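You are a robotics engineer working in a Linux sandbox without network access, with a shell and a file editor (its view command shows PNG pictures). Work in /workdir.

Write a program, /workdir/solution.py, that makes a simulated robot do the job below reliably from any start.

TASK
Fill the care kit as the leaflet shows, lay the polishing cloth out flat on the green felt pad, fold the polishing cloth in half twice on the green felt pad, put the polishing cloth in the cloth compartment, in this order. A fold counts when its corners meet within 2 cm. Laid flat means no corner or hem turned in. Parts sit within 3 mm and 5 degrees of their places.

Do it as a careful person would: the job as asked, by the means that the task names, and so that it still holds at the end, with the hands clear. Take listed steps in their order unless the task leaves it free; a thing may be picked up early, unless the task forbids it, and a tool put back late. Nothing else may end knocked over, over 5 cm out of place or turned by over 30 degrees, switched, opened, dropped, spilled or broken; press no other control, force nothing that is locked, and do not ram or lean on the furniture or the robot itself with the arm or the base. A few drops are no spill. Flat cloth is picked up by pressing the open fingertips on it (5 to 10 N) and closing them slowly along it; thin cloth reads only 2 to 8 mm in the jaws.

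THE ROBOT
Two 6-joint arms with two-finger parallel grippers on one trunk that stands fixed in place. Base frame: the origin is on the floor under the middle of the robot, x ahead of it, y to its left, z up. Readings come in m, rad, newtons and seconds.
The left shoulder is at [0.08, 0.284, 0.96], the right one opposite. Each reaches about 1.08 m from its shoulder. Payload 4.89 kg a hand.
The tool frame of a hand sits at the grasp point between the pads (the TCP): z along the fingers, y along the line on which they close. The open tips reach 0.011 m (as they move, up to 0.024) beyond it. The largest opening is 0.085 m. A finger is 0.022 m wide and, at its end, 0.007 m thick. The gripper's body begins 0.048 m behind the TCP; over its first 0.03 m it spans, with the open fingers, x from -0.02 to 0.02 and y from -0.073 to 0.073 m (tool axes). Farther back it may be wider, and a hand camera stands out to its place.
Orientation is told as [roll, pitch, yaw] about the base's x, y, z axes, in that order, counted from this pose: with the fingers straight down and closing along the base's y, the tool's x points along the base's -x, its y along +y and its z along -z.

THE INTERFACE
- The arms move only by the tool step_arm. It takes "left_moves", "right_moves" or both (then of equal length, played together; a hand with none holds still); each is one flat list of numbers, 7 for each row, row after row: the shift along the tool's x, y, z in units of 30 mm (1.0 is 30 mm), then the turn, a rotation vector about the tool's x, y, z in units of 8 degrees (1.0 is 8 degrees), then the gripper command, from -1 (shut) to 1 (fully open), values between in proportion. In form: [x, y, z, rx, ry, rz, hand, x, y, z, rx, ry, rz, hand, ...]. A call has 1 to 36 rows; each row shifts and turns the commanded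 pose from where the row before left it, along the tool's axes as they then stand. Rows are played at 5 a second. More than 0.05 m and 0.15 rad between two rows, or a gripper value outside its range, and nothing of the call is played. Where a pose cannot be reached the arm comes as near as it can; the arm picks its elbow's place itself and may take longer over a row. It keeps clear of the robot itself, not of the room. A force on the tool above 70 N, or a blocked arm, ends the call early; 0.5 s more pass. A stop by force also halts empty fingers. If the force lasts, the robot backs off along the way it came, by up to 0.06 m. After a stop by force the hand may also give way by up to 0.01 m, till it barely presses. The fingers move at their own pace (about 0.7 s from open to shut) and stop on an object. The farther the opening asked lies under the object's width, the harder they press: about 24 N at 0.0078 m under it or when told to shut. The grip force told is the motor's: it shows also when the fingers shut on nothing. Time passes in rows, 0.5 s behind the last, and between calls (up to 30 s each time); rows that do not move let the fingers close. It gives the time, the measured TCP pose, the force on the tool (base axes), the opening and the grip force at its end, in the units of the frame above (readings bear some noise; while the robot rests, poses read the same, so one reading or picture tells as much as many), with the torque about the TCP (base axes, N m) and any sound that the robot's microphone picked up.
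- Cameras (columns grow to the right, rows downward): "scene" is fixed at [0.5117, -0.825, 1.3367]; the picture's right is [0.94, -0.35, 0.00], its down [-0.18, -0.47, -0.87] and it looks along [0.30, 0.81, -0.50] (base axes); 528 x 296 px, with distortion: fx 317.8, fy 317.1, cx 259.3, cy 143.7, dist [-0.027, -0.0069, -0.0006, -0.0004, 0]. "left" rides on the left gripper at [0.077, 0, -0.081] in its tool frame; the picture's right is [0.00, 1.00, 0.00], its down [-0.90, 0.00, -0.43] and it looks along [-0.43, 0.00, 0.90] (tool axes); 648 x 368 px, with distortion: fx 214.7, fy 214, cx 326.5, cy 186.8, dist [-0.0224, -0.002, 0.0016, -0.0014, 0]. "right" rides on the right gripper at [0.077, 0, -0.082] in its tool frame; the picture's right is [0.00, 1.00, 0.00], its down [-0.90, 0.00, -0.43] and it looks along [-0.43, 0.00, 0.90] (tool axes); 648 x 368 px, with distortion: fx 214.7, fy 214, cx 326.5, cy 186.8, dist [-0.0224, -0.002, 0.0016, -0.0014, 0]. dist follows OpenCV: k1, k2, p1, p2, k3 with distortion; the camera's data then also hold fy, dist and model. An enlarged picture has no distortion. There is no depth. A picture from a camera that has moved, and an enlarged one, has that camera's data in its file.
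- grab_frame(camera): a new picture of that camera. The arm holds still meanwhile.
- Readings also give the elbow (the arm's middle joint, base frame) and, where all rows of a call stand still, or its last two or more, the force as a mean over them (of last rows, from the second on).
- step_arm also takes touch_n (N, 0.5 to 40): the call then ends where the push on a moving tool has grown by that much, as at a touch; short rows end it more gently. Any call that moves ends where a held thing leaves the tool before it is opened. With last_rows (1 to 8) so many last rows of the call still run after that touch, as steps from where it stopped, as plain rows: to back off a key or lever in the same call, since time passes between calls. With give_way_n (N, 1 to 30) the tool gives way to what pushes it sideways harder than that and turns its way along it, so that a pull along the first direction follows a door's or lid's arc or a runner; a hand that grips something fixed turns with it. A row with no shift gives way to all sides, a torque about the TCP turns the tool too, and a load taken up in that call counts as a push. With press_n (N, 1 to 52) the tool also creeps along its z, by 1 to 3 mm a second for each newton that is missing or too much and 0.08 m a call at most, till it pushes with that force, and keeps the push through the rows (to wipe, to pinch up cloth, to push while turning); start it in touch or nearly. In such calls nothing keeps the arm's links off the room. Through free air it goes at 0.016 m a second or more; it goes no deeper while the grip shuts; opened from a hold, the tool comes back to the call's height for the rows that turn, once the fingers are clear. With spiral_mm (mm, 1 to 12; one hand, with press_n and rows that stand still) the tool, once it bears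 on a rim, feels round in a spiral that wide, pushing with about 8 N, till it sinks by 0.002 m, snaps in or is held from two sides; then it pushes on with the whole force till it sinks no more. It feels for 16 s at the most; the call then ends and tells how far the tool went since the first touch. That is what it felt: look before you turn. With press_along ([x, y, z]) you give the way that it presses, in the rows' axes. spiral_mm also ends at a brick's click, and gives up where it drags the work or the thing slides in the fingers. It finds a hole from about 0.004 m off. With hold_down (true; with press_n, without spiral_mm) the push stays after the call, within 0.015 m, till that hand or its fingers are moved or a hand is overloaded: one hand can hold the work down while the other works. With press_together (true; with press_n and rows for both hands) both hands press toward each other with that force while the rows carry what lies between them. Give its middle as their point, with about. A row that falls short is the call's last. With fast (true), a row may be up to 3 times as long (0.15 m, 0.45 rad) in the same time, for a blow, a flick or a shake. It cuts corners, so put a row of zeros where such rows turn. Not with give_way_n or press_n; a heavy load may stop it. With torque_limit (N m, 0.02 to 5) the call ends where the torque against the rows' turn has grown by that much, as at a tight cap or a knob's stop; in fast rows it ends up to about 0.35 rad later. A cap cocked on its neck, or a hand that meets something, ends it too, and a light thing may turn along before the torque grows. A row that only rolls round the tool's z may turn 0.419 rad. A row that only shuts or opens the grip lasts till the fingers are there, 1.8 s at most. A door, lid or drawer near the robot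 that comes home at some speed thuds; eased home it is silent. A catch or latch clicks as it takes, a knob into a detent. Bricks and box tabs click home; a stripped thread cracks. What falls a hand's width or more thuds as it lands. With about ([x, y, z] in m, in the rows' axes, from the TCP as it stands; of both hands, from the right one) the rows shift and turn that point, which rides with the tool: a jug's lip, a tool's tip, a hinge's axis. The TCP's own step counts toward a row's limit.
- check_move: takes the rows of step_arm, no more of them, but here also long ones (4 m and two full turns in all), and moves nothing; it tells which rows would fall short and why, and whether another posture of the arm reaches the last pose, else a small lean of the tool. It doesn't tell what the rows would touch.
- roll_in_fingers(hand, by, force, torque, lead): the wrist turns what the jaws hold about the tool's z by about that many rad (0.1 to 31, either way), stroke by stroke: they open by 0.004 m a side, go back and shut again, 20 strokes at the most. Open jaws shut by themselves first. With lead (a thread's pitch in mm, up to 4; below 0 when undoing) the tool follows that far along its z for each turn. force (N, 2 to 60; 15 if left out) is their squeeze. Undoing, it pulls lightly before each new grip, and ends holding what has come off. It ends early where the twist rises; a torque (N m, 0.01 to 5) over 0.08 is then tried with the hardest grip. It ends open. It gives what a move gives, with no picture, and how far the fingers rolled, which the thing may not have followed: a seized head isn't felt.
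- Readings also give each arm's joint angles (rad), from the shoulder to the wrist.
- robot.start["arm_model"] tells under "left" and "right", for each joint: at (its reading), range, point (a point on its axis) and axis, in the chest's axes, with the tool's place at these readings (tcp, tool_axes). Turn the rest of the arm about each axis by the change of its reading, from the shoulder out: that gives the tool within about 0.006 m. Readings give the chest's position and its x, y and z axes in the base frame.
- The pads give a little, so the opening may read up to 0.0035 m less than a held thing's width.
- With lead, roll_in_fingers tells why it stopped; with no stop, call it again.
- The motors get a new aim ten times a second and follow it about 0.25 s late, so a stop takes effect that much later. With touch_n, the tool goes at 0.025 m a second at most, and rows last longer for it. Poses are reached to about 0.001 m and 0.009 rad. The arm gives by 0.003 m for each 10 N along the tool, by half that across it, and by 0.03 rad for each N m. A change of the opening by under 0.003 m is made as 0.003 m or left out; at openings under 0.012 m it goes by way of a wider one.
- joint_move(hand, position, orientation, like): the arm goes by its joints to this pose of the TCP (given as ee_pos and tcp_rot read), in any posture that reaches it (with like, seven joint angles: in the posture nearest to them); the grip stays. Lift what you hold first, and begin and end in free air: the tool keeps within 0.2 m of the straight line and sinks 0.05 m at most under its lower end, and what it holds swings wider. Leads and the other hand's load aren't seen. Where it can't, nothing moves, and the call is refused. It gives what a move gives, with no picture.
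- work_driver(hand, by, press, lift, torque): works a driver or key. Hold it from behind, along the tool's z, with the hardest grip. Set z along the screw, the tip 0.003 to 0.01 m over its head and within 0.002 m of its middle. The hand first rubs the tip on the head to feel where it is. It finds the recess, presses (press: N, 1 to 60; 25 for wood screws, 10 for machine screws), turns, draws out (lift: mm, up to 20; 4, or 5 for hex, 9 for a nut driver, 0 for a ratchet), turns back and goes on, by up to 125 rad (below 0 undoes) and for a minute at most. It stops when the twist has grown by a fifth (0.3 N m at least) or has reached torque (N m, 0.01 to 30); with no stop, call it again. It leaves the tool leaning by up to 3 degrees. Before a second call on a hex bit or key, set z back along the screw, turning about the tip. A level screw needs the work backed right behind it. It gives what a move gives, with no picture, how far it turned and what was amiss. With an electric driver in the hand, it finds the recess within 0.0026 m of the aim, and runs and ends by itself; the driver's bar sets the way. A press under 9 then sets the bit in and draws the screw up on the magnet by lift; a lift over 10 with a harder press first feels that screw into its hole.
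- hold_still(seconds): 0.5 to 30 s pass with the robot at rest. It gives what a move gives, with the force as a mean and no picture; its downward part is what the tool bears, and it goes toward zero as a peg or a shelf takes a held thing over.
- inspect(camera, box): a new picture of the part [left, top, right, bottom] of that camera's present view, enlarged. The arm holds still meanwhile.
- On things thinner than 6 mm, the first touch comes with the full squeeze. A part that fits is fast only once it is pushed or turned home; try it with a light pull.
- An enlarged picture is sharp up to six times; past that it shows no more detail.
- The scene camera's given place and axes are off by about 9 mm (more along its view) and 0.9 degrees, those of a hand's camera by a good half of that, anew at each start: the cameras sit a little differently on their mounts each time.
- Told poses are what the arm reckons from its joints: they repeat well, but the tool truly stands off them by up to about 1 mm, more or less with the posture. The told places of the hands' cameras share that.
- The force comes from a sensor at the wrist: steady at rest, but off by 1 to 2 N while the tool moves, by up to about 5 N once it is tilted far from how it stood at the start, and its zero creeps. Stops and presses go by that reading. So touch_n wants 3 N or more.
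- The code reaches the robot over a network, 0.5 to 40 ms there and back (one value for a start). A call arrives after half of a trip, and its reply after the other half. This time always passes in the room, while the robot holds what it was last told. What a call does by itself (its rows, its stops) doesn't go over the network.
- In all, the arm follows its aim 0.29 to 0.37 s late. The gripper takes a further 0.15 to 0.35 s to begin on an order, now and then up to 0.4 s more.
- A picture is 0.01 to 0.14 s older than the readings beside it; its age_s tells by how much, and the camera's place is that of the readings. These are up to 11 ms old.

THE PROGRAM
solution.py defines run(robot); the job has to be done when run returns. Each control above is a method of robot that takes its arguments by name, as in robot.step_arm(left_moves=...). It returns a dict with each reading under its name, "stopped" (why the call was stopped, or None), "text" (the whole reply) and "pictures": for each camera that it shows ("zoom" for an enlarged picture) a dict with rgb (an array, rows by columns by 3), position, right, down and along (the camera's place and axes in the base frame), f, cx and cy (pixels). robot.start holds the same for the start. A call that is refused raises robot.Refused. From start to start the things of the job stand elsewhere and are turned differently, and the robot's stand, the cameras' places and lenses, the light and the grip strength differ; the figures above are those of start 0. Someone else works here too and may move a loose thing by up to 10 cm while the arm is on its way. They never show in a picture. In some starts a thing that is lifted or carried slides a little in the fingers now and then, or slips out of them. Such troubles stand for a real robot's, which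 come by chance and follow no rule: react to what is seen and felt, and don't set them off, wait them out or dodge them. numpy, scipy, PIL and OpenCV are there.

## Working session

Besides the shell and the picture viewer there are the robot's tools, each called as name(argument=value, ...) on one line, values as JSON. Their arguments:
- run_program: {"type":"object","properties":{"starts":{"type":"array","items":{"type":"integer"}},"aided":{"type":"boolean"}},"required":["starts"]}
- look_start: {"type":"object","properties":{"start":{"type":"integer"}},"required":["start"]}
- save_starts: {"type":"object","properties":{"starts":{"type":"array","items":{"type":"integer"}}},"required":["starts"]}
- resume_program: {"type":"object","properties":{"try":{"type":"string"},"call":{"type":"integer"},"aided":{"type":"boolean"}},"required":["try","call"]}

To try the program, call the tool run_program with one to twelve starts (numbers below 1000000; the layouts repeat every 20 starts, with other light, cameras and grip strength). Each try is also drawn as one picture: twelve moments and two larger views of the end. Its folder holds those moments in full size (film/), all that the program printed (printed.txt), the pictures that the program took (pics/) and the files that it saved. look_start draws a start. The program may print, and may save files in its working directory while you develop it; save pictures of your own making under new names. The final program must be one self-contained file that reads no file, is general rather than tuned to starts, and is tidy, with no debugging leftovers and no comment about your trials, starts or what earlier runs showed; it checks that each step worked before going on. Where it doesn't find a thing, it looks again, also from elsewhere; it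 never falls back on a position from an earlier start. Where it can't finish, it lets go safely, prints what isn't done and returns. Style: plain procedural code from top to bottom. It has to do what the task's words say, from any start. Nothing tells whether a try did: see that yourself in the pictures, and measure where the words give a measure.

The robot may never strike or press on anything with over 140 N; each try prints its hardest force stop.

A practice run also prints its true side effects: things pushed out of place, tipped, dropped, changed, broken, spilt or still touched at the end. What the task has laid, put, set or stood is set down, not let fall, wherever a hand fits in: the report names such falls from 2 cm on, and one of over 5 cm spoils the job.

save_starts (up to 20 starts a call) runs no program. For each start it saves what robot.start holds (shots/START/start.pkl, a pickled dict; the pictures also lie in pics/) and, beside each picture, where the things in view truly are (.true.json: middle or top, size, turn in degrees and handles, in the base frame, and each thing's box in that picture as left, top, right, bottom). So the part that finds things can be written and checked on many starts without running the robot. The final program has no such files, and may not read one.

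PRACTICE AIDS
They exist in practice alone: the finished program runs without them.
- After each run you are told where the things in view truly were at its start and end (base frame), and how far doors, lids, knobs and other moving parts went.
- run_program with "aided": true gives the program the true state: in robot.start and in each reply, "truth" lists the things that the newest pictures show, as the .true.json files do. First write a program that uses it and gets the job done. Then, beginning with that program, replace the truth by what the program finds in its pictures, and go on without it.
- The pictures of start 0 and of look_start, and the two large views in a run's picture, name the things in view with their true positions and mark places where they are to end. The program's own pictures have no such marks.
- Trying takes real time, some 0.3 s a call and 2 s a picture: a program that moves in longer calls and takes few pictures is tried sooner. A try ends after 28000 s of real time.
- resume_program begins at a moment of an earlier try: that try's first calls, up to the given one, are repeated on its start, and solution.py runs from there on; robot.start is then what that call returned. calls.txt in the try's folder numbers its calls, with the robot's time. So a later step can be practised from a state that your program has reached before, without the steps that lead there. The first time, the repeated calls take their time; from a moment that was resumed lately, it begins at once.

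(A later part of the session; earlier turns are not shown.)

run_program(starts=[365,369,370,372,379,382,385,389,392,397,401,402], aided=true)

```text
start 365: the program ran to its end; ended at 235 s after 112 calls; force stops 0; side effects: none; picture: runs/123_start365/film.png
truly, at the start (base frame, m): cork block middle [0.66, -0.166, 0.755], turned 94.0 degrees; wax tin middle [0.7, -0.092, 0.756], turned -87.0 degrees; wax brush middle [0.716, -0.259, 0.77], turned -115.0 degrees; oil bottle middle [0.668, -0.332, 0.786], turned 10.0 degrees; yellow wax stick middle [0.65, -0.481, 0.771], turned 3.0 degrees; red wax stick middle [0.663, -0.244, 0.771], turned 84.0 degrees; black wax stick middle [0.647, -0.393, 0.771], turned 97.0 degrees; polishing cloth middle [0.795, 0.476, 0.756], its own corners [[0.686, 0.485, 0.741], [0.709, 0.412, 0.75], [0.871, 0.496, 0.741], [0.841, 0.581, 0.741]], 29% lying open; green felt pad top [0.795, 0.115, 0.743], turned -90.0 degrees; cloth compartment top [0.862, -0.2, 0.746], turned -90.0 degrees; care kit tray middle [0.862, -0.27, 0.757], turned -90.0 degrees
truly, at the end (base frame, m): cork block middle [0.66, -0.166, 0.755], turned 94.0 degrees; wax tin middle [0.7, -0.092, 0.756], turned -87.0 degrees; wax brush middle [0.716, -0.259, 0.77], turned -115.0 degrees; oil bottle middle [0.668, -0.332, 0.786], turned 10.0 degrees; yellow wax stick middle [0.65, -0.481, 0.771], turned 3.0 degrees; red wax stick middle [0.663, -0.244, 0.771], turned 84.0 degrees; black wax stick middle [0.647, -0.393, 0.771], turned 97.0 degrees; polishing cloth middle [0.868, -0.197, 0.749], its own corners [[0.794, -0.126, 0.749], [0.797, -0.13, 0.75], [0.805, -0.128, 0.747], [0.797, -0.131, 0.748]], 27% lying open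; green felt pad top [0.795, 0.115, 0.743], turned -90.0 degrees; cloth compartment top [0.862, -0.2, 0.746], turned -90.0 degrees; care kit tray middle [0.862, -0.27, 0.757], turned -90.0 degrees
The job is done.
! f1 z 18 L 133 131 [26.0, 257.0, -3.0] R 131 133 [25.0, 258.0, 0.0] [0.002, 0.002]
! f1 z 170 L 136 132 [1.0, 33.0, -2.0] R 134 138 [1.0, 14.0, 4.0] [0.002, 0.002]
! f1 z 13 L 134 125 [-1.0, 9.0, 0.0] R 131 134 [-2.0, -3.0, 2.0] [0.002, 0.002]
! f1 z 10 L 132 125 [-2.0, 8.0, 0.0] R 130 132 [-3.0, -2.0, 5.0] [0.002, 0.002]
! f1 z 12 L 133 125 [-2.0, 8.0, 0.0] R 130 132 [-4.0, -2.0, 4.0] [0.002, 0.002]
= strip True [0.271, 0.151] 0.975 (0.755, [[-3, 7, 0], [-6, -2, 6], [-292, -4, -14], 'max', 9])
= packet True [0.149, 0.15] 0.971 (0.758, [[-2, 6, 0], [5, -4, -2], [-6, 5, 2], 'max', 14])
= slid 0.011 [[-1, 6, 0], [5, -3, -1], [-3, 4, 2], 'max', 11]
= end True [[-3, 4, -1], [-8, -3, 1], [6, -2, -2], 'max', 11]
235 700

start 369: the program ran to its end; ended at 235 s after 112 calls; force stops 0; side effects: none; picture: runs/123_start369/film.png
truly, at the start (base frame, m): cork block middle [0.683, -0.308, 0.755], turned -81.0 degrees; wax tin middle [0.653, -0.19, 0.756], turned -100.0 degrees; wax brush middle [0.663, -0.402, 0.77], turned 107.0 degrees; oil bottle middle [0.722, -0.177, 0.786], turned -174.0 degrees; yellow wax stick middle [0.704, -0.62, 0.771], turned 46.0 degrees; red wax stick middle [0.72, -0.231, 0.771], turned -95.0 degrees; black wax stick middle [0.698, -0.547, 0.771], turned -170.0 degrees; polishing cloth middle [0.758, 0.36, 0.756], its own corners [[0.655, 0.396, 0.743], [0.665, 0.324, 0.751], [0.855, 0.336, 0.741], [0.802, 0.464, 0.741]], 30% lying open; green felt pad top [0.795, 0.065, 0.743], turned -90.0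 degrees; cloth compartment top [0.862, -0.25, 0.746], turned -90.0 degrees; care kit tray middle [0.862, -0.32, 0.757], turned -90.0 degrees
truly, at the end (base frame, m): cork block middle [0.683, -0.309, 0.755], turned -81.0 degrees; wax tin middle [0.653, -0.19, 0.756], turned -100.0 degrees; wax brush middle [0.663, -0.402, 0.77], turned 107.0 degrees; oil bottle middle [0.722, -0.177, 0.786], turned -174.0 degrees; yellow wax stick middle [0.704, -0.62, 0.771], turned 46.0 degrees; red wax stick middle [0.74, -0.201, 0.749], turned -28.0 degrees; black wax stick middle [0.698, -0.547, 0.771], turned -170.0 degrees; polishing cloth middle [0.864, -0.252, 0.749], its own corners [[0.788, -0.184, 0.747], [0.791, -0.187, 0.751], [0.799, -0.182, 0.747], [0.791, -0.187, 0.747]], 26% lying open; green felt pad top [0.795, 0.065, 0.743], turned -90.0 degrees; cloth compartment top [0.862, -0.25, 0.746], turned -90.0 degrees; care kit tray middle [0.862, -0.32, 0.757], turned -90.0 degrees
The job is done.
! f1 z 18 L 133 130 [9.0, 258.0, 0.0] R 134 129 [7.0, 258.0, 0.0] [0.0021, 0.0021]
! f1 z 170 L 135 132 [2.0, 16.0, -4.0] R 134 136 [2.0, 4.0, 1.0] [0.0021, 0.0021]
! f1 z 12 L 133 130 [2.0, 3.0, 2.0] R 134 134 [0.0, 0.0, 0.0] [0.0021, 0.0021]
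! f1 z 12 L 127 125 [0.0, 2.0, 2.0] R 133 132 [-2.0, 1.0, 5.0] [0.0021, 0.0021]
! f1 z 11 L 127 125 [0.0, 3.0, 2.0] R 132 133 [-1.0, 0.0, 2.0] [0.0021, 0.0021]
= strip True [0.269, 0.152] 0.977 (0.753, [[0, 3, 3], [-4, 0, 5], [-291, 0, -17], 'max', 6])
= packet True [0.147, 0.151] 0.971 (0.756, [[-1, 3, 0], [1, -1, -1], [-2, 1, 4], 'max', 6])
= slid 0.01 [[-1, 3, 0], [3, -2, 0], [-2, 2, 3], 'max', 6]
= end True [[-3, 3, -4], [-8, -5, 0], [6, 1, -2], 'max', 11]
235 767

start 370: the program ran to its end; ended at 230 s after 112 calls; force stops 0; side effects: none; picture: runs/123_start370/film.png
truly, at the start (base frame, m): cork block middle [0.698, -0.188, 0.755], turned -95.0 degrees; wax tin middle [0.645, -0.095, 0.756], turned -58.0 degrees; wax brush middle [0.684, -0.551, 0.77], turned -96.0 degrees; oil bottle middle [0.675, -0.259, 0.786], turned -121.0 degrees; yellow wax stick middle [0.71, -0.388, 0.771], turned -129.0 degrees; red wax stick middle [0.71, -0.329, 0.771], turned -61.0 degrees; black wax stick middle [0.617, -0.228, 0.771], turned 140.0 degrees; polishing cloth middle [0.843, 0.473, 0.758], its own corners [[0.76, 0.499, 0.742], [0.764, 0.425, 0.755], [0.949, 0.477, 0.741], [0.847, 0.566, 0.741]], 26% lying open; green felt pad top [0.795, 0.115, 0.743], turned -90.0 degrees; cloth compartment top [0.862, -0.2, 0.746], turned -90.0 degrees; care kit tray middle [0.862, -0.27, 0.757], turned -90.0 degrees
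truly, at the end (base frame, m): cork block middle [0.698, -0.188, 0.755], turned -95.0 degrees; wax tin middle [0.645, -0.095, 0.756], turned -58.0 degrees; wax brush middle [0.684, -0.551, 0.77], turned -96.0 degrees; oil bottle middle [0.675, -0.259, 0.786], turned -121.0 degrees; yellow wax stick middle [0.71, -0.388, 0.771], turned -129.0 degrees; red wax stick middle [0.71, -0.329, 0.771], turned -61.0 degrees; black wax stick middle [0.617, -0.228, 0.771], turned 140.0 degrees; polishing cloth middle [0.867, -0.198, 0.749], its own corners [[0.792, -0.129, 0.747], [0.797, -0.13, 0.75], [0.805, -0.128, 0.747], [0.794, -0.134, 0.747]], 27% lying open; green felt pad top [0.795, 0.115, 0.743], turned -90.0 degrees; cloth compartment top [0.862, -0.2, 0.746], turned -90.0 degrees; care kit tray middle [0.862, -0.27, 0.757], turned -90.0 degrees
The job is done.
! f1 z 18 L 131 129 [17.0, 255.0, 1.0] R 132 133 [16.0, 259.0, 0.0] [0.002, 0.002]
! f1 z 170 L 135 131 [1.0, 23.0, -5.0] R 134 138 [3.0, 15.0, 2.0] [0.002, 0.002]
! f1 z 11 L 134 127 [2.0, 7.0, 4.0] R 133 130 [2.0, 3.0, 0.0] [0.002, 0.002]
! f1 z 12 L 127 121 [0.0, 6.0, 5.0] R 131 127 [2.0, 5.0, 1.0] [0.002, 0.002]
! f1 z 11 L 127 122 [0.0, 5.0, 5.0] R 130 126 [1.0, 5.0, 1.0] [0.002, 0.002]
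= strip True [0.268, 0.151] 0.982 (0.757, [[0, 5, 4], [-2, 5, 4], [-290, -4, -20], 'max', 7])
= packet True [0.148, 0.151] 0.972 (0.756, [[0, 5, 1], [1, 4, -1], [-2, -2, 4], 'max', 7])
= slid 0.011 [[0, 5, 1], [4, 0, -1], [-3, 2, 4], 'max', 8]
= end True [[-5, 1, -3], [-11, -6, 0], [5, -2, -2], 'max', 13]
230 755

start 372: the program ran to its end; ended at 228 s after 112 calls; force stops 0; side effects: none; picture: runs/123_start372/film.png
truly, at the start (base frame, m): cork block middle [0.693, -0.183, 0.755], turned -90.0 degrees; wax tin middle [0.608, -0.107, 0.756], turned 171.0 degrees; wax brush middle [0.687, -0.263, 0.77], turned -115.0 degrees; oil bottle middle [0.705, -0.106, 0.786], turned -70.0 degrees; yellow wax stick middle [0.617, -0.214, 0.771], turned -132.0 degrees; red wax stick middle [0.688, -0.433, 0.771], turned 63.0 degrees; black wax stick middle [0.63, -0.259, 0.771], turned 6.0 degrees; polishing cloth middle [0.754, 0.422, 0.755], its own corners [[0.666, 0.444, 0.741], [0.669, 0.364, 0.75], [0.848, 0.44, 0.741], [0.768, 0.529, 0.741]], 28% lying open; green felt pad top [0.795, 0.115, 0.743], turned -90.0 degrees; cloth compartment top [0.862, -0.2, 0.746], turned -90.0 degrees; care kit tray middle [0.862, -0.27, 0.757], turned -90.0 degrees
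truly, at the end (base frame, m): cork block middle [0.693, -0.183, 0.755], turned -90.0 degrees; wax tin middle [0.608, -0.107, 0.756], turned 171.0 degrees; wax brush middle [0.687, -0.263, 0.77], turned -115.0 degrees; oil bottle middle [0.705, -0.106, 0.786], turned -70.0 degrees; yellow wax stick middle [0.617, -0.214, 0.771], turned -132.0 degrees; red wax stick middle [0.688, -0.433, 0.771], turned 63.0 degrees; black wax stick middle [0.63, -0.259, 0.771], turned 6.0 degrees; polishing cloth middle [0.862, -0.202, 0.749], its own corners [[0.785, -0.134, 0.747], [0.791, -0.135, 0.752], [0.796, -0.134, 0.747], [0.789, -0.138, 0.747]], 26% lying open; green felt pad top [0.795, 0.115, 0.743], turned -90.0 degrees; cloth compartment top [0.862, -0.2, 0.746], turned -90.0 degrees; care kit tray middle [0.862, -0.27, 0.757], turned -90.0 degrees
The job is done.
! f1 z 18 L 135 128 [17.0, 257.0, -2.0] R 132 132 [14.0, 258.0, 1.0] [0.0019, 0.0019]
! f1 z 171 L 136 132 [5.0, 17.0, -3.0] R 134 137 [3.0, 10.0, 2.0] [0.0019, 0.0019]
! f1 z 10 L 136 130 [4.0, 5.0, 1.0] R 133 128 [2.0, 5.0, 1.0] [0.0019, 0.0019]
! f1 z 12 L 130 124 [3.0, 5.0, 1.0] R 129 124 [0.0, 6.0, 5.0] [0.0019, 0.0019]
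! f1 z 12 L 129 124 [3.0, 5.0, 1.0] R 129 124 [0.0, 6.0, 4.0] [0.0019, 0.0019]
= strip True [0.269, 0.151] 0.985 (0.757, [[3, 5, 1], [-3, 6, 7], [-292, -6, -14], 'max', 10])
= packet True [0.148, 0.152] 0.963 (0.755, [[1, 4, 1], [0, 4, -1], [-2, 0, 2], 'max', 5])
= slid 0.01 [[2, 3, 1], [4, -1, -1], [-2, 2, 2], 'max', 6]
= end True [[-6, 1, -5], [-7, -4, 0], [4, -2, -2], 'max', 11]
228 723

start 379: the program ran to its end; ended at 254 s after 118 calls; force stops 0; side effects: none; picture: runs/123_start379/film.png
truly, at the start (base frame, m): cork block middle [0.748, -0.152, 0.755], turned -114.0 degrees; wax tin middle [0.676, -0.061, 0.756], turned -94.0 degrees; wax brush middle [0.672, -0.253, 0.77], turned 28.0 degrees; oil bottle middle [0.756, -0.291, 0.786], turned 53.0 degrees; yellow wax stick middle [0.814, -0.483, 0.771], turned 130.0 degrees; red wax stick middle [0.735, -0.043, 0.771], turned 24.0 degrees; black wax stick middle [0.811, -0.436, 0.771], turned -11.0 degrees; polishing cloth middle [0.932, 0.45, 0.757], its own corners [[0.825, 0.445, 0.742], [0.858, 0.377, 0.748], [1.022, 0.483, 0.741], [0.915, 0.553, 0.741]], 28% lying open; green felt pad top [0.845, 0.165, 0.743], turned -90.0 degrees; cloth compartment top [0.912, -0.15, 0.746], turned -90.0 degrees; care kit tray middle [0.912, -0.22, 0.757], turned -90.0 degrees
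truly, at the end (base frame, m): cork block middle [0.748, -0.152, 0.755], turned -114.0 degrees; wax tin middle [0.676, -0.061, 0.756], turned -94.0 degrees; wax brush middle [0.672, -0.253, 0.77], turned 28.0 degrees; oil bottle middle [0.756, -0.291, 0.786], turned 53.0 degrees; yellow wax stick middle [0.814, -0.483, 0.771], turned 130.0 degrees; red wax stick middle [0.735, -0.043, 0.771], turned 24.0 degrees; black wax stick middle [0.811, -0.436, 0.771], turned -11.0 degrees; polishing cloth middle [0.932, -0.146, 0.749], its own corners [[0.857, -0.077, 0.748], [0.859, -0.081, 0.754], [0.87, -0.072, 0.747], [0.861, -0.076, 0.747]], 27% lying open; green felt pad top [0.845, 0.165, 0.743], turned -90.0 degrees; cloth compartment top [0.912, -0.15, 0.746], turned -90.0 degrees; care kit tray middle [0.912, -0.22, 0.757], turned -90.0 degrees
Stopped, as the cloth does not lie within its compartment. Not done: put the cloth in its compartment.
! f1 z 19 L 132 129 [10.0, 256.0, -10.0] R 133 135 [9.0, 262.0, 0.0] [0.002, 0.002]
! f1 z 169 L 136 131 [2.0, 34.0, -4.0] R 134 138 [3.0, 5.0, 3.0] [0.002, 0.002]
! f1 z 13 L 133 128 [0.0, 5.0, 1.0] R 131 132 [0.0, -1.0, 1.0] [0.002, 0.002]
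! f1 z 10 L 127 123 [-2.0, 4.0, 1.0] R 129 129 [-2.0, 0.0, 3.0] [0.002, 0.002]
! f1 z 12 L 127 124 [-2.0, 4.0, 1.0] R 128 128 [-1.0, 0.0, 2.0] [0.002, 0.002]
= strip True [0.269, 0.15] 0.976 (0.752, [[-2, 4, 1], [-4, -1, 4], [-288, -4, -22], 'max', 6])
= packet True [0.148, 0.15] 0.971 (0.755, [[-2, 3, 0], [4, -1, -1], [-2, 0, 6], 'max', 8])
= slid 0.011 [[-2, 4, 0], [5, -2, 0], [-2, 0, 5], 'max', 8]
= end False [[-2, 4, -6], [-9, -4, 0], [8, 5, -4], 'max', 16]
254 782

start 382: the program ran to its end; ended at 233 s after 113 calls; force stops 0; side effects: none; picture: runs/123_start382/film.png
truly, at the start (base frame, m): cork block middle [0.752, -0.131, 0.755], turned -90.0 degrees; wax tin middle [0.757, -0.05, 0.756], turned -58.0 degrees; wax brush middle [0.75, -0.31, 0.77], turned 153.0 degrees; oil bottle middle [0.671, -0.068, 0.786], turned -131.0 degrees; yellow wax stick middle [0.691, -0.425, 0.771], turned 44.0 degrees; red wax stick middle [0.731, -0.386, 0.771], turned -48.0 degrees; black wax stick middle [0.677, -0.156, 0.771], turned 173.0 degrees; polishing cloth middle [0.911, 0.526, 0.759], its own corners [[0.82, 0.546, 0.746], [0.835, 0.468, 0.756], [0.999, 0.542, 0.741], [0.944, 0.636, 0.741]], 26% lying open; green felt pad top [0.845, 0.165, 0.743], turned -90.0 degrees; cloth compartment top [0.912, -0.15, 0.746], turned -90.0 degrees; care kit tray middle [0.912, -0.22, 0.757], turned -90.0 degrees
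truly, at the end (base frame, m): cork block middle [0.752, -0.131, 0.755], turned -90.0 degrees; wax tin middle [0.757, -0.05, 0.756], turned -58.0 degrees; wax brush middle [0.75, -0.31, 0.77], turned 153.0 degrees; oil bottle middle [0.671, -0.068, 0.786], turned -131.0 degrees; yellow wax stick middle [0.691, -0.425, 0.771], turned 44.0 degrees; red wax stick middle [0.731, -0.386, 0.771], turned -48.0 degrees; black wax stick middle [0.677, -0.156, 0.771], turned 173.0 degrees; polishing cloth middle [0.918, -0.149, 0.749], its own corners [[0.846, -0.075, 0.747], [0.849, -0.083, 0.755], [0.858, -0.077, 0.747], [0.849, -0.079, 0.747]], 26% lying open; green felt pad top [0.845, 0.165, 0.743], turned -90.0 degrees; cloth compartment top [0.912, -0.15, 0.746], turned -90.0 degrees; care kit tray middle [0.912, -0.22, 0.757], turned -90.0 degrees
The job is done.
! f1 z 19 L 132 127 [12.0, 254.0, -8.0] R 134 133 [12.0, 262.0, 0.0] [0.0019, 0.0019]
! f1 z 170 L 136 131 [1.0, 27.0, -5.0] R 136 136 [3.0, 7.0, -1.0] [0.0019, 0.0019]
! f1 z 11 L 135 128 [1.0, 7.0, 1.0] R 131 124 [2.0, 8.0, -1.0] [0.0019, 0.0019]
! f1 z 12 L 131 125 [1.0, 6.0, 2.0] R 133 123 [1.0, 11.0, 2.0] [0.0019, 0.0019]
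! f1 z 11 L 131 125 [1.0, 6.0, 2.0] R 133 122 [2.0, 11.0, 0.0] [0.0019, 0.0019]
= strip True [0.268, 0.15] 0.98 (0.758, [[0, 5, 1], [-2, 11, 5], [-291, -7, -18], 'max', 12])
= packet True [0.154, 0.152] 0.93 (0.758, [[-1, 5, 0], [2, 8, 0], [2, -6, 4], 'max', 14])
= slid 0.013 [[-1, 5, 0], [6, 2, 1], [0, -2, 4], 'max', 7]
= end True [[-3, 8, -8], [-9, -2, 0], [6, 1, -4], 'max', 13]
233 698

start 385: the program ran to its end; ended at 237 s after 112 calls; force stops 0; side effects: none; picture: runs/123_start385/film.png
truly, at the start (base frame, m): cork block middle [0.66, -0.166, 0.755], turned 94.0 degrees; wax tin middle [0.7, -0.092, 0.756], turned -87.0 degrees; wax brush middle [0.716, -0.259, 0.77], turned -115.0 degrees; oil bottle middle [0.668, -0.332, 0.786], turned 10.0 degrees; yellow wax stick middle [0.65, -0.48, 0.771], turned 3.0 degrees; red wax stick middle [0.663, -0.244, 0.771], turned 84.0 degrees; black wax stick middle [0.647, -0.393, 0.771], turned 97.0 degrees; polishing cloth middle [0.795, 0.476, 0.756], its own corners [[0.685, 0.485, 0.741], [0.709, 0.412, 0.75], [0.871, 0.496, 0.741], [0.841, 0.581, 0.741]], 29% lying open; green felt pad top [0.795, 0.115, 0.743], turned -90.0 degrees; cloth compartment top [0.862, -0.2, 0.746], turned -90.0 degrees
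truly, at the end (base frame, m): cork block middle [0.66, -0.166, 0.755], turned 94.0 degrees; wax tin middle [0.7, -0.092, 0.756], turned -87.0 degrees; wax brush middle [0.716, -0.259, 0.77], turned -115.0 degrees; oil bottle middle [0.668, -0.332, 0.786], turned 10.0 degrees; yellow wax stick middle [0.65, -0.48, 0.771], turned 3.0 degrees; red wax stick middle [0.663, -0.244, 0.771], turned 84.0 degrees; black wax stick middle [0.647, -0.393, 0.771], turned 97.0 degrees; polishing cloth middle [0.865, -0.196, 0.749], its own corners [[0.793, -0.123, 0.749], [0.796, -0.127, 0.751], [0.803, -0.127, 0.747], [0.795, -0.128, 0.748]], 26% lying open; green felt pad top [0.795, 0.115, 0.743], turned -90.0 degrees; cloth compartment top [0.862, -0.2, 0.746], turned -90.0 degrees; care kit tray middle [0.862, -0.27, 0.757], turned -90.0 degrees
The job is done.
! f1 z 18 L 133 131 [25.0, 257.0, -3.0] R 131 133 [22.0, 258.0, 0.0] [0.002, 0.002]
! f1 z 170 L 136 132 [2.0, 32.0, -3.0] R 134 137 [3.0, 16.0, 3.0] [0.002, 0.002]
! f1 z 13 L 135 126 [3.0, 8.0, 0.0] R 129 124 [2.0, 6.0, 1.0] [0.002, 0.002]
! f1 z 12 L 129 122 [1.0, 7.0, 0.0] R 131 121 [0.0, 11.0, 5.0] [0.002, 0.002]
! f1 z 11 L 130 123 [1.0, 7.0, 0.0] R 131 122 [-1.0, 10.0, 5.0] [0.002, 0.002]
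= strip True [0.271, 0.152] 0.979 (0.758, [[1, 6, 0], [-3, 10, 7], [-293, -6, -12], 'max', 13])
= packet True [0.151, 0.15] 0.97 (0.756, [[1, 5, 1], [1, 8, -2], [1, -2, 2], 'max', 9])
= slid 0.011 [[2, 5, 1], [7, 1, -2], [-2, 1, 2], 'max', 7]
= end True [[-3, 4, -2], [-8, -1, 1], [4, -2, -2], 'max', 11]
237 730

start 389: the program ran to its end; ended at 247 s after 122 calls; force stops 0; side effects: none; picture: runs/123_start389/film.png
truly, at the start (base frame, m): cork block middle [0.683, -0.308, 0.755], turned -81.0 degrees; wax tin middle [0.653, -0.19, 0.756], turned -100.0 degrees; wax brush middle [0.663, -0.402, 0.77], turned 107.0 degrees; oil bottle middle [0.723, -0.177, 0.786], turned -174.0 degrees; yellow wax stick middle [0.704, -0.62, 0.771], turned 46.0 degrees; red wax stick middle [0.72, -0.23, 0.771], turned -95.0 degrees; black wax stick middle [0.698, -0.546, 0.771], turned -170.0 degrees; polishing cloth middle [0.758, 0.36, 0.756], its own corners [[0.654, 0.396, 0.743], [0.664, 0.324, 0.751], [0.854, 0.337, 0.741], [0.802, 0.465, 0.741]], 30% lying open; green felt pad top [0.795, 0.065, 0.743], turned -90.0 degrees; cloth compartment top [0.862, -0.25, 0.746], turned -90.0 degrees; care kit tray middle [0.862, -0.32, 0.757], turned -90.0 degrees
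truly, at the end (base frame, m): cork block middle [0.683, -0.308, 0.755], turned -81.0 degrees; wax tin middle [0.653, -0.19, 0.756], turned -100.0 degrees; wax brush middle [0.663, -0.402, 0.77], turned 107.0 degrees; oil bottle middle [0.722, -0.176, 0.786], turned -174.0 degrees; yellow wax stick middle [0.704, -0.62, 0.771], turned 46.0 degrees; red wax stick middle [0.74, -0.197, 0.749], turned -30.0 degrees; black wax stick middle [0.698, -0.546, 0.771], turned -170.0 degrees; polishing cloth middle [0.866, -0.249, 0.749], its own corners [[0.786, -0.186, 0.747], [0.79, -0.188, 0.75], [0.801, -0.18, 0.747], [0.789, -0.187, 0.747]], 26% lying open; green felt pad top [0.795, 0.065, 0.743], turned -90.0 degrees; cloth compartment top [0.862, -0.25, 0.746], turned -90.0 degrees; care kit tray middle [0.862, -0.32, 0.757], turned -90.0 degrees
The job is done.
! f1 z 18 L 133 125 [10.0, 253.0, -6.0] R 133 130 [6.0, 258.0, 0.0] [0.002, 0.002]
! f1 z 169 L 135 130 [4.0, 19.0, -5.0] R 135 139 [3.0, 2.0, 4.0] [0.002, 0.002]
! f1 z 12 L 134 129 [2.0, 5.0, 5.0] R 133 134 [0.0, -1.0, 1.0] [0.002, 0.002]
! f1 z 12 L 127 121 [0.0, 6.0, 5.0] R 131 133 [-2.0, -1.0, 4.0] [0.002, 0.002]
! f1 z 11 L 127 122 [0.0, 5.0, 5.0] R 131 133 [-1.0, -1.0, 3.0] [0.002, 0.002]
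= strip True [0.269, 0.151] 0.975 (0.753, [[0, 5, 5], [-4, -1, 5], [-291, 2, -17], 'max', 7])
= packet True [0.147, 0.151] 0.972 (0.756, [[-1, 5, 1], [2, -1, 0], [-2, 2, 2], 'max', 7])
= slid 0.008 [[-1, 4, 0], [3, -3, 0], [-1, 2, 3], 'max', 7]
= slid 0.016 [[-1, 4, 0], [4, -2, 0], [-2, 2, 3], 'max', 7]
= end True [[-4, 2, -3], [-12, -7, 0], [7, 4, -2], 'max', 16]
247 765

start 392: the program ran to its end; ended at 232 s after 109 calls; force stops 0; side effects: none; picture: runs/123_start392/film.png
truly, at the start (base frame, m): cork block middle [0.693, -0.183, 0.755], turned -90.0 degrees; wax tin middle [0.608, -0.107, 0.756], turned 171.0 degrees; wax brush middle [0.687, -0.263, 0.77], turned -115.0 degrees; oil bottle middle [0.705, -0.106, 0.786], turned -70.0 degrees; yellow wax stick middle [0.617, -0.214, 0.771], turned -132.0 degrees; red wax stick middle [0.688, -0.433, 0.771], turned 63.0 degrees; black wax stick middle [0.63, -0.259, 0.771], turned 6.0 degrees; polishing cloth middle [0.754, 0.422, 0.755], its own corners [[0.666, 0.444, 0.741], [0.669, 0.364, 0.75], [0.848, 0.44, 0.741], [0.768, 0.529, 0.741]], 28% lying open; green felt pad top [0.795, 0.115, 0.743], turned -90.0 degrees; cloth compartment top [0.862, -0.2, 0.746], turned -90.0 degrees; care kit tray middle [0.862, -0.27, 0.757], turned -90.0 degrees
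truly, at the end (base frame, m): cork block middle [0.693, -0.183, 0.755], turned -90.0 degrees; wax tin middle [0.608, -0.107, 0.756], turned 171.0 degrees; wax brush middle [0.687, -0.263, 0.77], turned -115.0 degrees; oil bottle middle [0.705, -0.106, 0.786], turned -70.0 degrees; yellow wax stick middle [0.617, -0.214, 0.771], turned -132.0 degrees; red wax stick middle [0.688, -0.433, 0.771], turned 63.0 degrees; black wax stick middle [0.63, -0.259, 0.771], turned 6.0 degrees; polishing cloth middle [0.867, -0.194, 0.749], its own corners [[0.793, -0.124, 0.747], [0.797, -0.127, 0.751], [0.806, -0.119, 0.747], [0.797, -0.127, 0.747]], 27% lying open; green felt pad top [0.795, 0.115, 0.743], turned -90.0 degrees; cloth compartment top [0.862, -0.2, 0.746], turned -90.0 degrees; care kit tray middle [0.862, -0.27, 0.757], turned -90.0 degrees
The job is done.
! f1 z 18 L 133 130 [24.0, 257.0, -2.0] R 131 133 [20.0, 258.0, 0.0] [0.0019, 0.0019]
! f1 z 170 L 136 133 [4.0, 20.0, -3.0] R 135 138 [2.0, 13.0, 3.0] [0.0019, 0.0019]
! f1 z 11 L 134 130 [3.0, 4.0, 1.0] R 132 134 [1.0, -2.0, 1.0] [0.0019, 0.0019]
! f1 z 12 L 128 123 [2.0, 4.0, 1.0] R 129 130 [-2.0, -1.0, 6.0] [0.0019, 0.0019]
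= strip True [0.274, 0.152] 0.979 (0.753, [[2, 4, 1], [-4, -1, 8], [-293, -2, -12], 'max', 9])
= packet True [0.152, 0.151] 0.967 (0.755, [[1, 3, 1], [3, -1, -1], [1, 3, 2], 'max', 6])
= slid 0.012 [[1, 3, 1], [6, -2, -1], [-2, 4, 2], 'max', 8]
= end True [[-4, 3, -4], [-9, -8, 0], [6, 2, -2], 'max', 14]
232 659

start 397: the program ran to its end; ended at 232 s after 114 calls; force stops 0; side effects: none; picture: runs/123_start397/film.png
truly, at the start (base frame, m): cork block middle [0.655, -0.197, 0.755], turned -14.0 degrees; wax tin middle [0.714, -0.103, 0.756], turned -92.0 degrees; wax brush middle [0.707, -0.319, 0.77], turned -62.0 degrees; oil bottle middle [0.804, -0.503, 0.786], turned -67.0 degrees; yellow wax stick middle [0.721, -0.475, 0.771], turned 27.0 degrees; red wax stick middle [0.723, -0.231, 0.771], turned 25.0 degrees; black wax stick middle [0.733, -0.437, 0.771], turned 5.0 degrees; polishing cloth middle [0.811, 0.411, 0.756], its own corners [[0.724, 0.419, 0.741], [0.728, 0.344, 0.75], [0.901, 0.428, 0.741], [0.826, 0.523, 0.741]], 31% lying open; green felt pad top [0.795, 0.115, 0.743], turned -90.0 degrees; cloth compartment top [0.862, -0.2, 0.746], turned -90.0 degrees; care kit tray middle [0.862, -0.27, 0.757], turned -90.0 degrees
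truly, at the end (base frame, m): cork block middle [0.655, -0.197, 0.755], turned -14.0 degrees; wax tin middle [0.714, -0.103, 0.756], turned -92.0 degrees; wax brush middle [0.707, -0.319, 0.77], turned -62.0 degrees; oil bottle middle [0.804, -0.503, 0.786], turned -67.0 degrees; yellow wax stick middle [0.721, -0.475, 0.771], turned 27.0 degrees; red wax stick middle [0.717, -0.271, 0.749], turned -162.0 degrees; black wax stick middle [0.733, -0.437, 0.771], turned 5.0 degrees; polishing cloth middle [0.881, -0.199, 0.749], its own corners [[0.807, -0.129, 0.747], [0.81, -0.133, 0.75], [0.822, -0.127, 0.747], [0.809, -0.133, 0.747]], 26% lying open; green felt pad top [0.795, 0.115, 0.743], turned -90.0 degrees; cloth compartment top [0.862, -0.2, 0.746], turned -90.0 degrees; care kit tray middle [0.862, -0.27, 0.757], turned -90.0 degrees
Stopped, as the cloth does not lie within its compartment. Not done: put the cloth in its compartment.
! f1 z 18 L 132 130 [17.0, 256.0, 3.0] R 131 134 [15.0, 259.0, 1.0] [0.002, 0.002]
! f1 z 169 L 136 130 [3.0, 20.0, -5.0] R 134 138 [2.0, 11.0, 3.0] [0.002, 0.002]
! f1 z 12 L 134 129 [2.0, 5.0, 5.0] R 131 130 [1.0, 1.0, 1.0] [0.002, 0.002]
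! f1 z 11 L 128 123 [1.0, 5.0, 5.0] R 128 126 [0.0, 3.0, 5.0] [0.002, 0.002]
= strip True [0.271, 0.15] 0.982 (0.757, [[1, 5, 5], [-3, 3, 9], [-293, -6, -14], 'max', 10])
= packet True [0.148, 0.151] 0.954 (0.755, [[0, 5, 1], [0, 3, -1], [-2, 0, 2], 'max', 5])
= slid 0.011 [[1, 5, 1], [6, -2, -1], [-4, 2, 2], 'max', 9]
= end False [[-3, 4, -3], [-13, -6, 0], [7, 1, -2], 'max', 15]
232 748

start 401: the program ran to its end; ended at 226 s after 112 calls; force stops 0; side effects: none; picture: runs/123_start401/film.png
truly, at the start (base frame, m): cork block middle [0.743, -0.076, 0.755], turned -88.0 degrees; wax tin middle [0.747, -0.001, 0.756], turned 93.0 degrees; wax brush middle [0.668, -0.162, 0.77], turned -174.0 degrees; oil bottle middle [0.734, -0.317, 0.786], turned 154.0 degrees; yellow wax stick middle [0.839, -0.391, 0.771], turned 150.0 degrees; red wax stick middle [0.675, -0.275, 0.771], turned -86.0 degrees; black wax stick middle [0.673, -0.094, 0.771], turned -63.0 degrees; polishing cloth middle [0.89, 0.503, 0.758], its own corners [[0.814, 0.563, 0.756], [0.79, 0.495, 0.749], [0.984, 0.458, 0.741], [0.955, 0.592, 0.741]], 27% lying open; green felt pad top [0.845, 0.215, 0.743], turned -90.0 degrees; cloth compartment top [0.912, -0.1, 0.746], turned -90.0 degrees
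truly, at the end (base frame, m): cork block middle [0.742, -0.076, 0.755], turned -88.0 degrees; wax tin middle [0.747, -0.001, 0.756], turned 93.0 degrees; wax brush middle [0.668, -0.162, 0.77], turned -174.0 degrees; oil bottle middle [0.734, -0.317, 0.786], turned 154.0 degrees; yellow wax stick middle [0.839, -0.391, 0.771], turned 150.0 degrees; red wax stick middle [0.675, -0.275, 0.771], turned -86.0 degrees; black wax stick middle [0.673, -0.094, 0.771], turned -63.0 degrees; polishing cloth middle [0.917, -0.098, 0.749], its own corners [[0.841, -0.029, 0.748], [0.845, -0.035, 0.75], [0.855, -0.028, 0.747], [0.847, -0.032, 0.747]], 26% lying open; green felt pad top [0.845, 0.215, 0.743], turned -90.0 degrees; cloth compartment top [0.912, -0.1, 0.746], turned -90.0 degrees; care kit tray middle [0.912, -0.17, 0.757], turned -90.0 degrees
The job is done.
! f1 z 18 L 127 129 [28.0, 251.0, 2.0] R 132 135 [27.0, 260.0, 0.0] [0.0019, 0.0019]
! f1 z 169 L 125 129 [12.0, 27.0, 6.0] R 136 139 [9.0, 15.0, 2.0] [0.0019, 0.0019]
! f1 z 12 L 127 126 [6.0, 0.0, 4.0] R 133 135 [6.0, -1.0, 1.0] [0.0019, 0.0019]
! f1 z 12 L 122 121 [2.0, 1.0, 5.0] R 130 130 [2.0, 1.0, 5.0] [0.0019, 0.0019]
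! f1 z 12 L 121 121 [1.0, 1.0, 5.0] R 131 131 [2.0, 1.0, 3.0] [0.0019, 0.0019]
= strip True [0.266, 0.15] 0.969 (0.759, [[1, 1, 5], [-1, 0, 6], [-288, 0, -24], 'max', 6])
= packet True [0.151, 0.152] 0.949 (0.756, [[2, 1, 1], [3, 6, -1], [2, -6, 3], 'max', 10])
= slid 0.009 [[3, 1, 1], [5, 2, -1], [-2, -4, 3], 'max', 8]
= end True [[-4, 6, -2], [-8, -4, 0], [8, 2, -2], 'max', 14]
226 755

start 402: the program ran to its end; ended at 246 s after 118 calls; force stops 0; side effects: none; picture: runs/123_start402/film.png
truly, at the start (base frame, m): cork block middle [0.752, -0.131, 0.755], turned -90.0 degrees; wax tin middle [0.757, -0.05, 0.756], turned -58.0 degrees; wax brush middle [0.75, -0.31, 0.77], turned 153.0 degrees; oil bottle middle [0.671, -0.068, 0.786], turned -131.0 degrees; yellow wax stick middle [0.691, -0.425, 0.771], turned 44.0 degrees; red wax stick middle [0.731, -0.386, 0.771], turned -48.0 degrees; black wax stick middle [0.677, -0.156, 0.771], turned 173.0 degrees; polishing cloth middle [0.911, 0.526, 0.759], its own corners [[0.82, 0.546, 0.746], [0.835, 0.468, 0.756], [0.999, 0.542, 0.741], [0.944, 0.636, 0.741]], 26% lying open; green felt pad top [0.845, 0.165, 0.743], turned -90.0 degrees; cloth compartment top [0.912, -0.15, 0.746], turned -90.0 degrees
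truly, at the end (base frame, m): cork block middle [0.752, -0.131, 0.755], turned -90.0 degrees; wax tin middle [0.757, -0.05, 0.756], turned -58.0 degrees; wax brush middle [0.75, -0.31, 0.77], turned 153.0 degrees; oil bottle middle [0.671, -0.068, 0.786], turned -131.0 degrees; yellow wax stick middle [0.691, -0.425, 0.771], turned 44.0 degrees; red wax stick middle [0.731, -0.386, 0.771], turned -48.0 degrees; black wax stick middle [0.677, -0.156, 0.771], turned 173.0 degrees; polishing cloth middle [0.933, -0.149, 0.749], its own corners [[0.859, -0.08, 0.748], [0.86, -0.084, 0.753], [0.87, -0.078, 0.747], [0.862, -0.082, 0.747]], 26% lying open; green felt pad top [0.845, 0.165, 0.743], turned -90.0 degrees; cloth compartment top [0.912, -0.15, 0.746], turned -90.0 degrees; care kit tray middle [0.912, -0.22, 0.757], turned -90.0 degrees
Stopped, as the cloth does not lie within its compartment. Not done: put the cloth in its compartment.
! f1 z 19 L 133 126 [15.0, 253.0, -5.0] R 131 133 [14.0, 259.0, 0.0] [0.002, 0.002]
! f1 z 169 L 136 132 [0.0, 31.0, -3.0] R 134 140 [1.0, 11.0, 6.0] [0.002, 0.002]
! f1 z 12 L 133 129 [0.0, 4.0, 1.0] R 131 136 [-1.0, -5.0, 0.0] [0.002, 0.002]
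! f1 z 10 L 129 126 [-1.0, 4.0, 1.0] R 130 135 [-3.0, -4.0, 6.0] [0.002, 0.002]
! f1 z 12 L 129 126 [-2.0, 4.0, 1.0] R 131 135 [-3.0, -3.0, 3.0] [0.002, 0.002]
= strip True [0.268, 0.151] 0.971 (0.756, [[-2, 4, 1], [-5, -5, 5], [-288, -2, -20], 'max', 9])
= packet True [0.151, 0.151] 0.955 (0.755, [[-2, 4, 0], [4, -4, -2], [0, -1, 3], 'max', 6])
= slid 0.009 [[-2, 4, 0], [6, -6, -1], [0, 0, 2], 'max', 9]
= end False [[-1, 4, -5], [-8, -4, 0], [6, 2, -4], 'max', 13]
246 767
```

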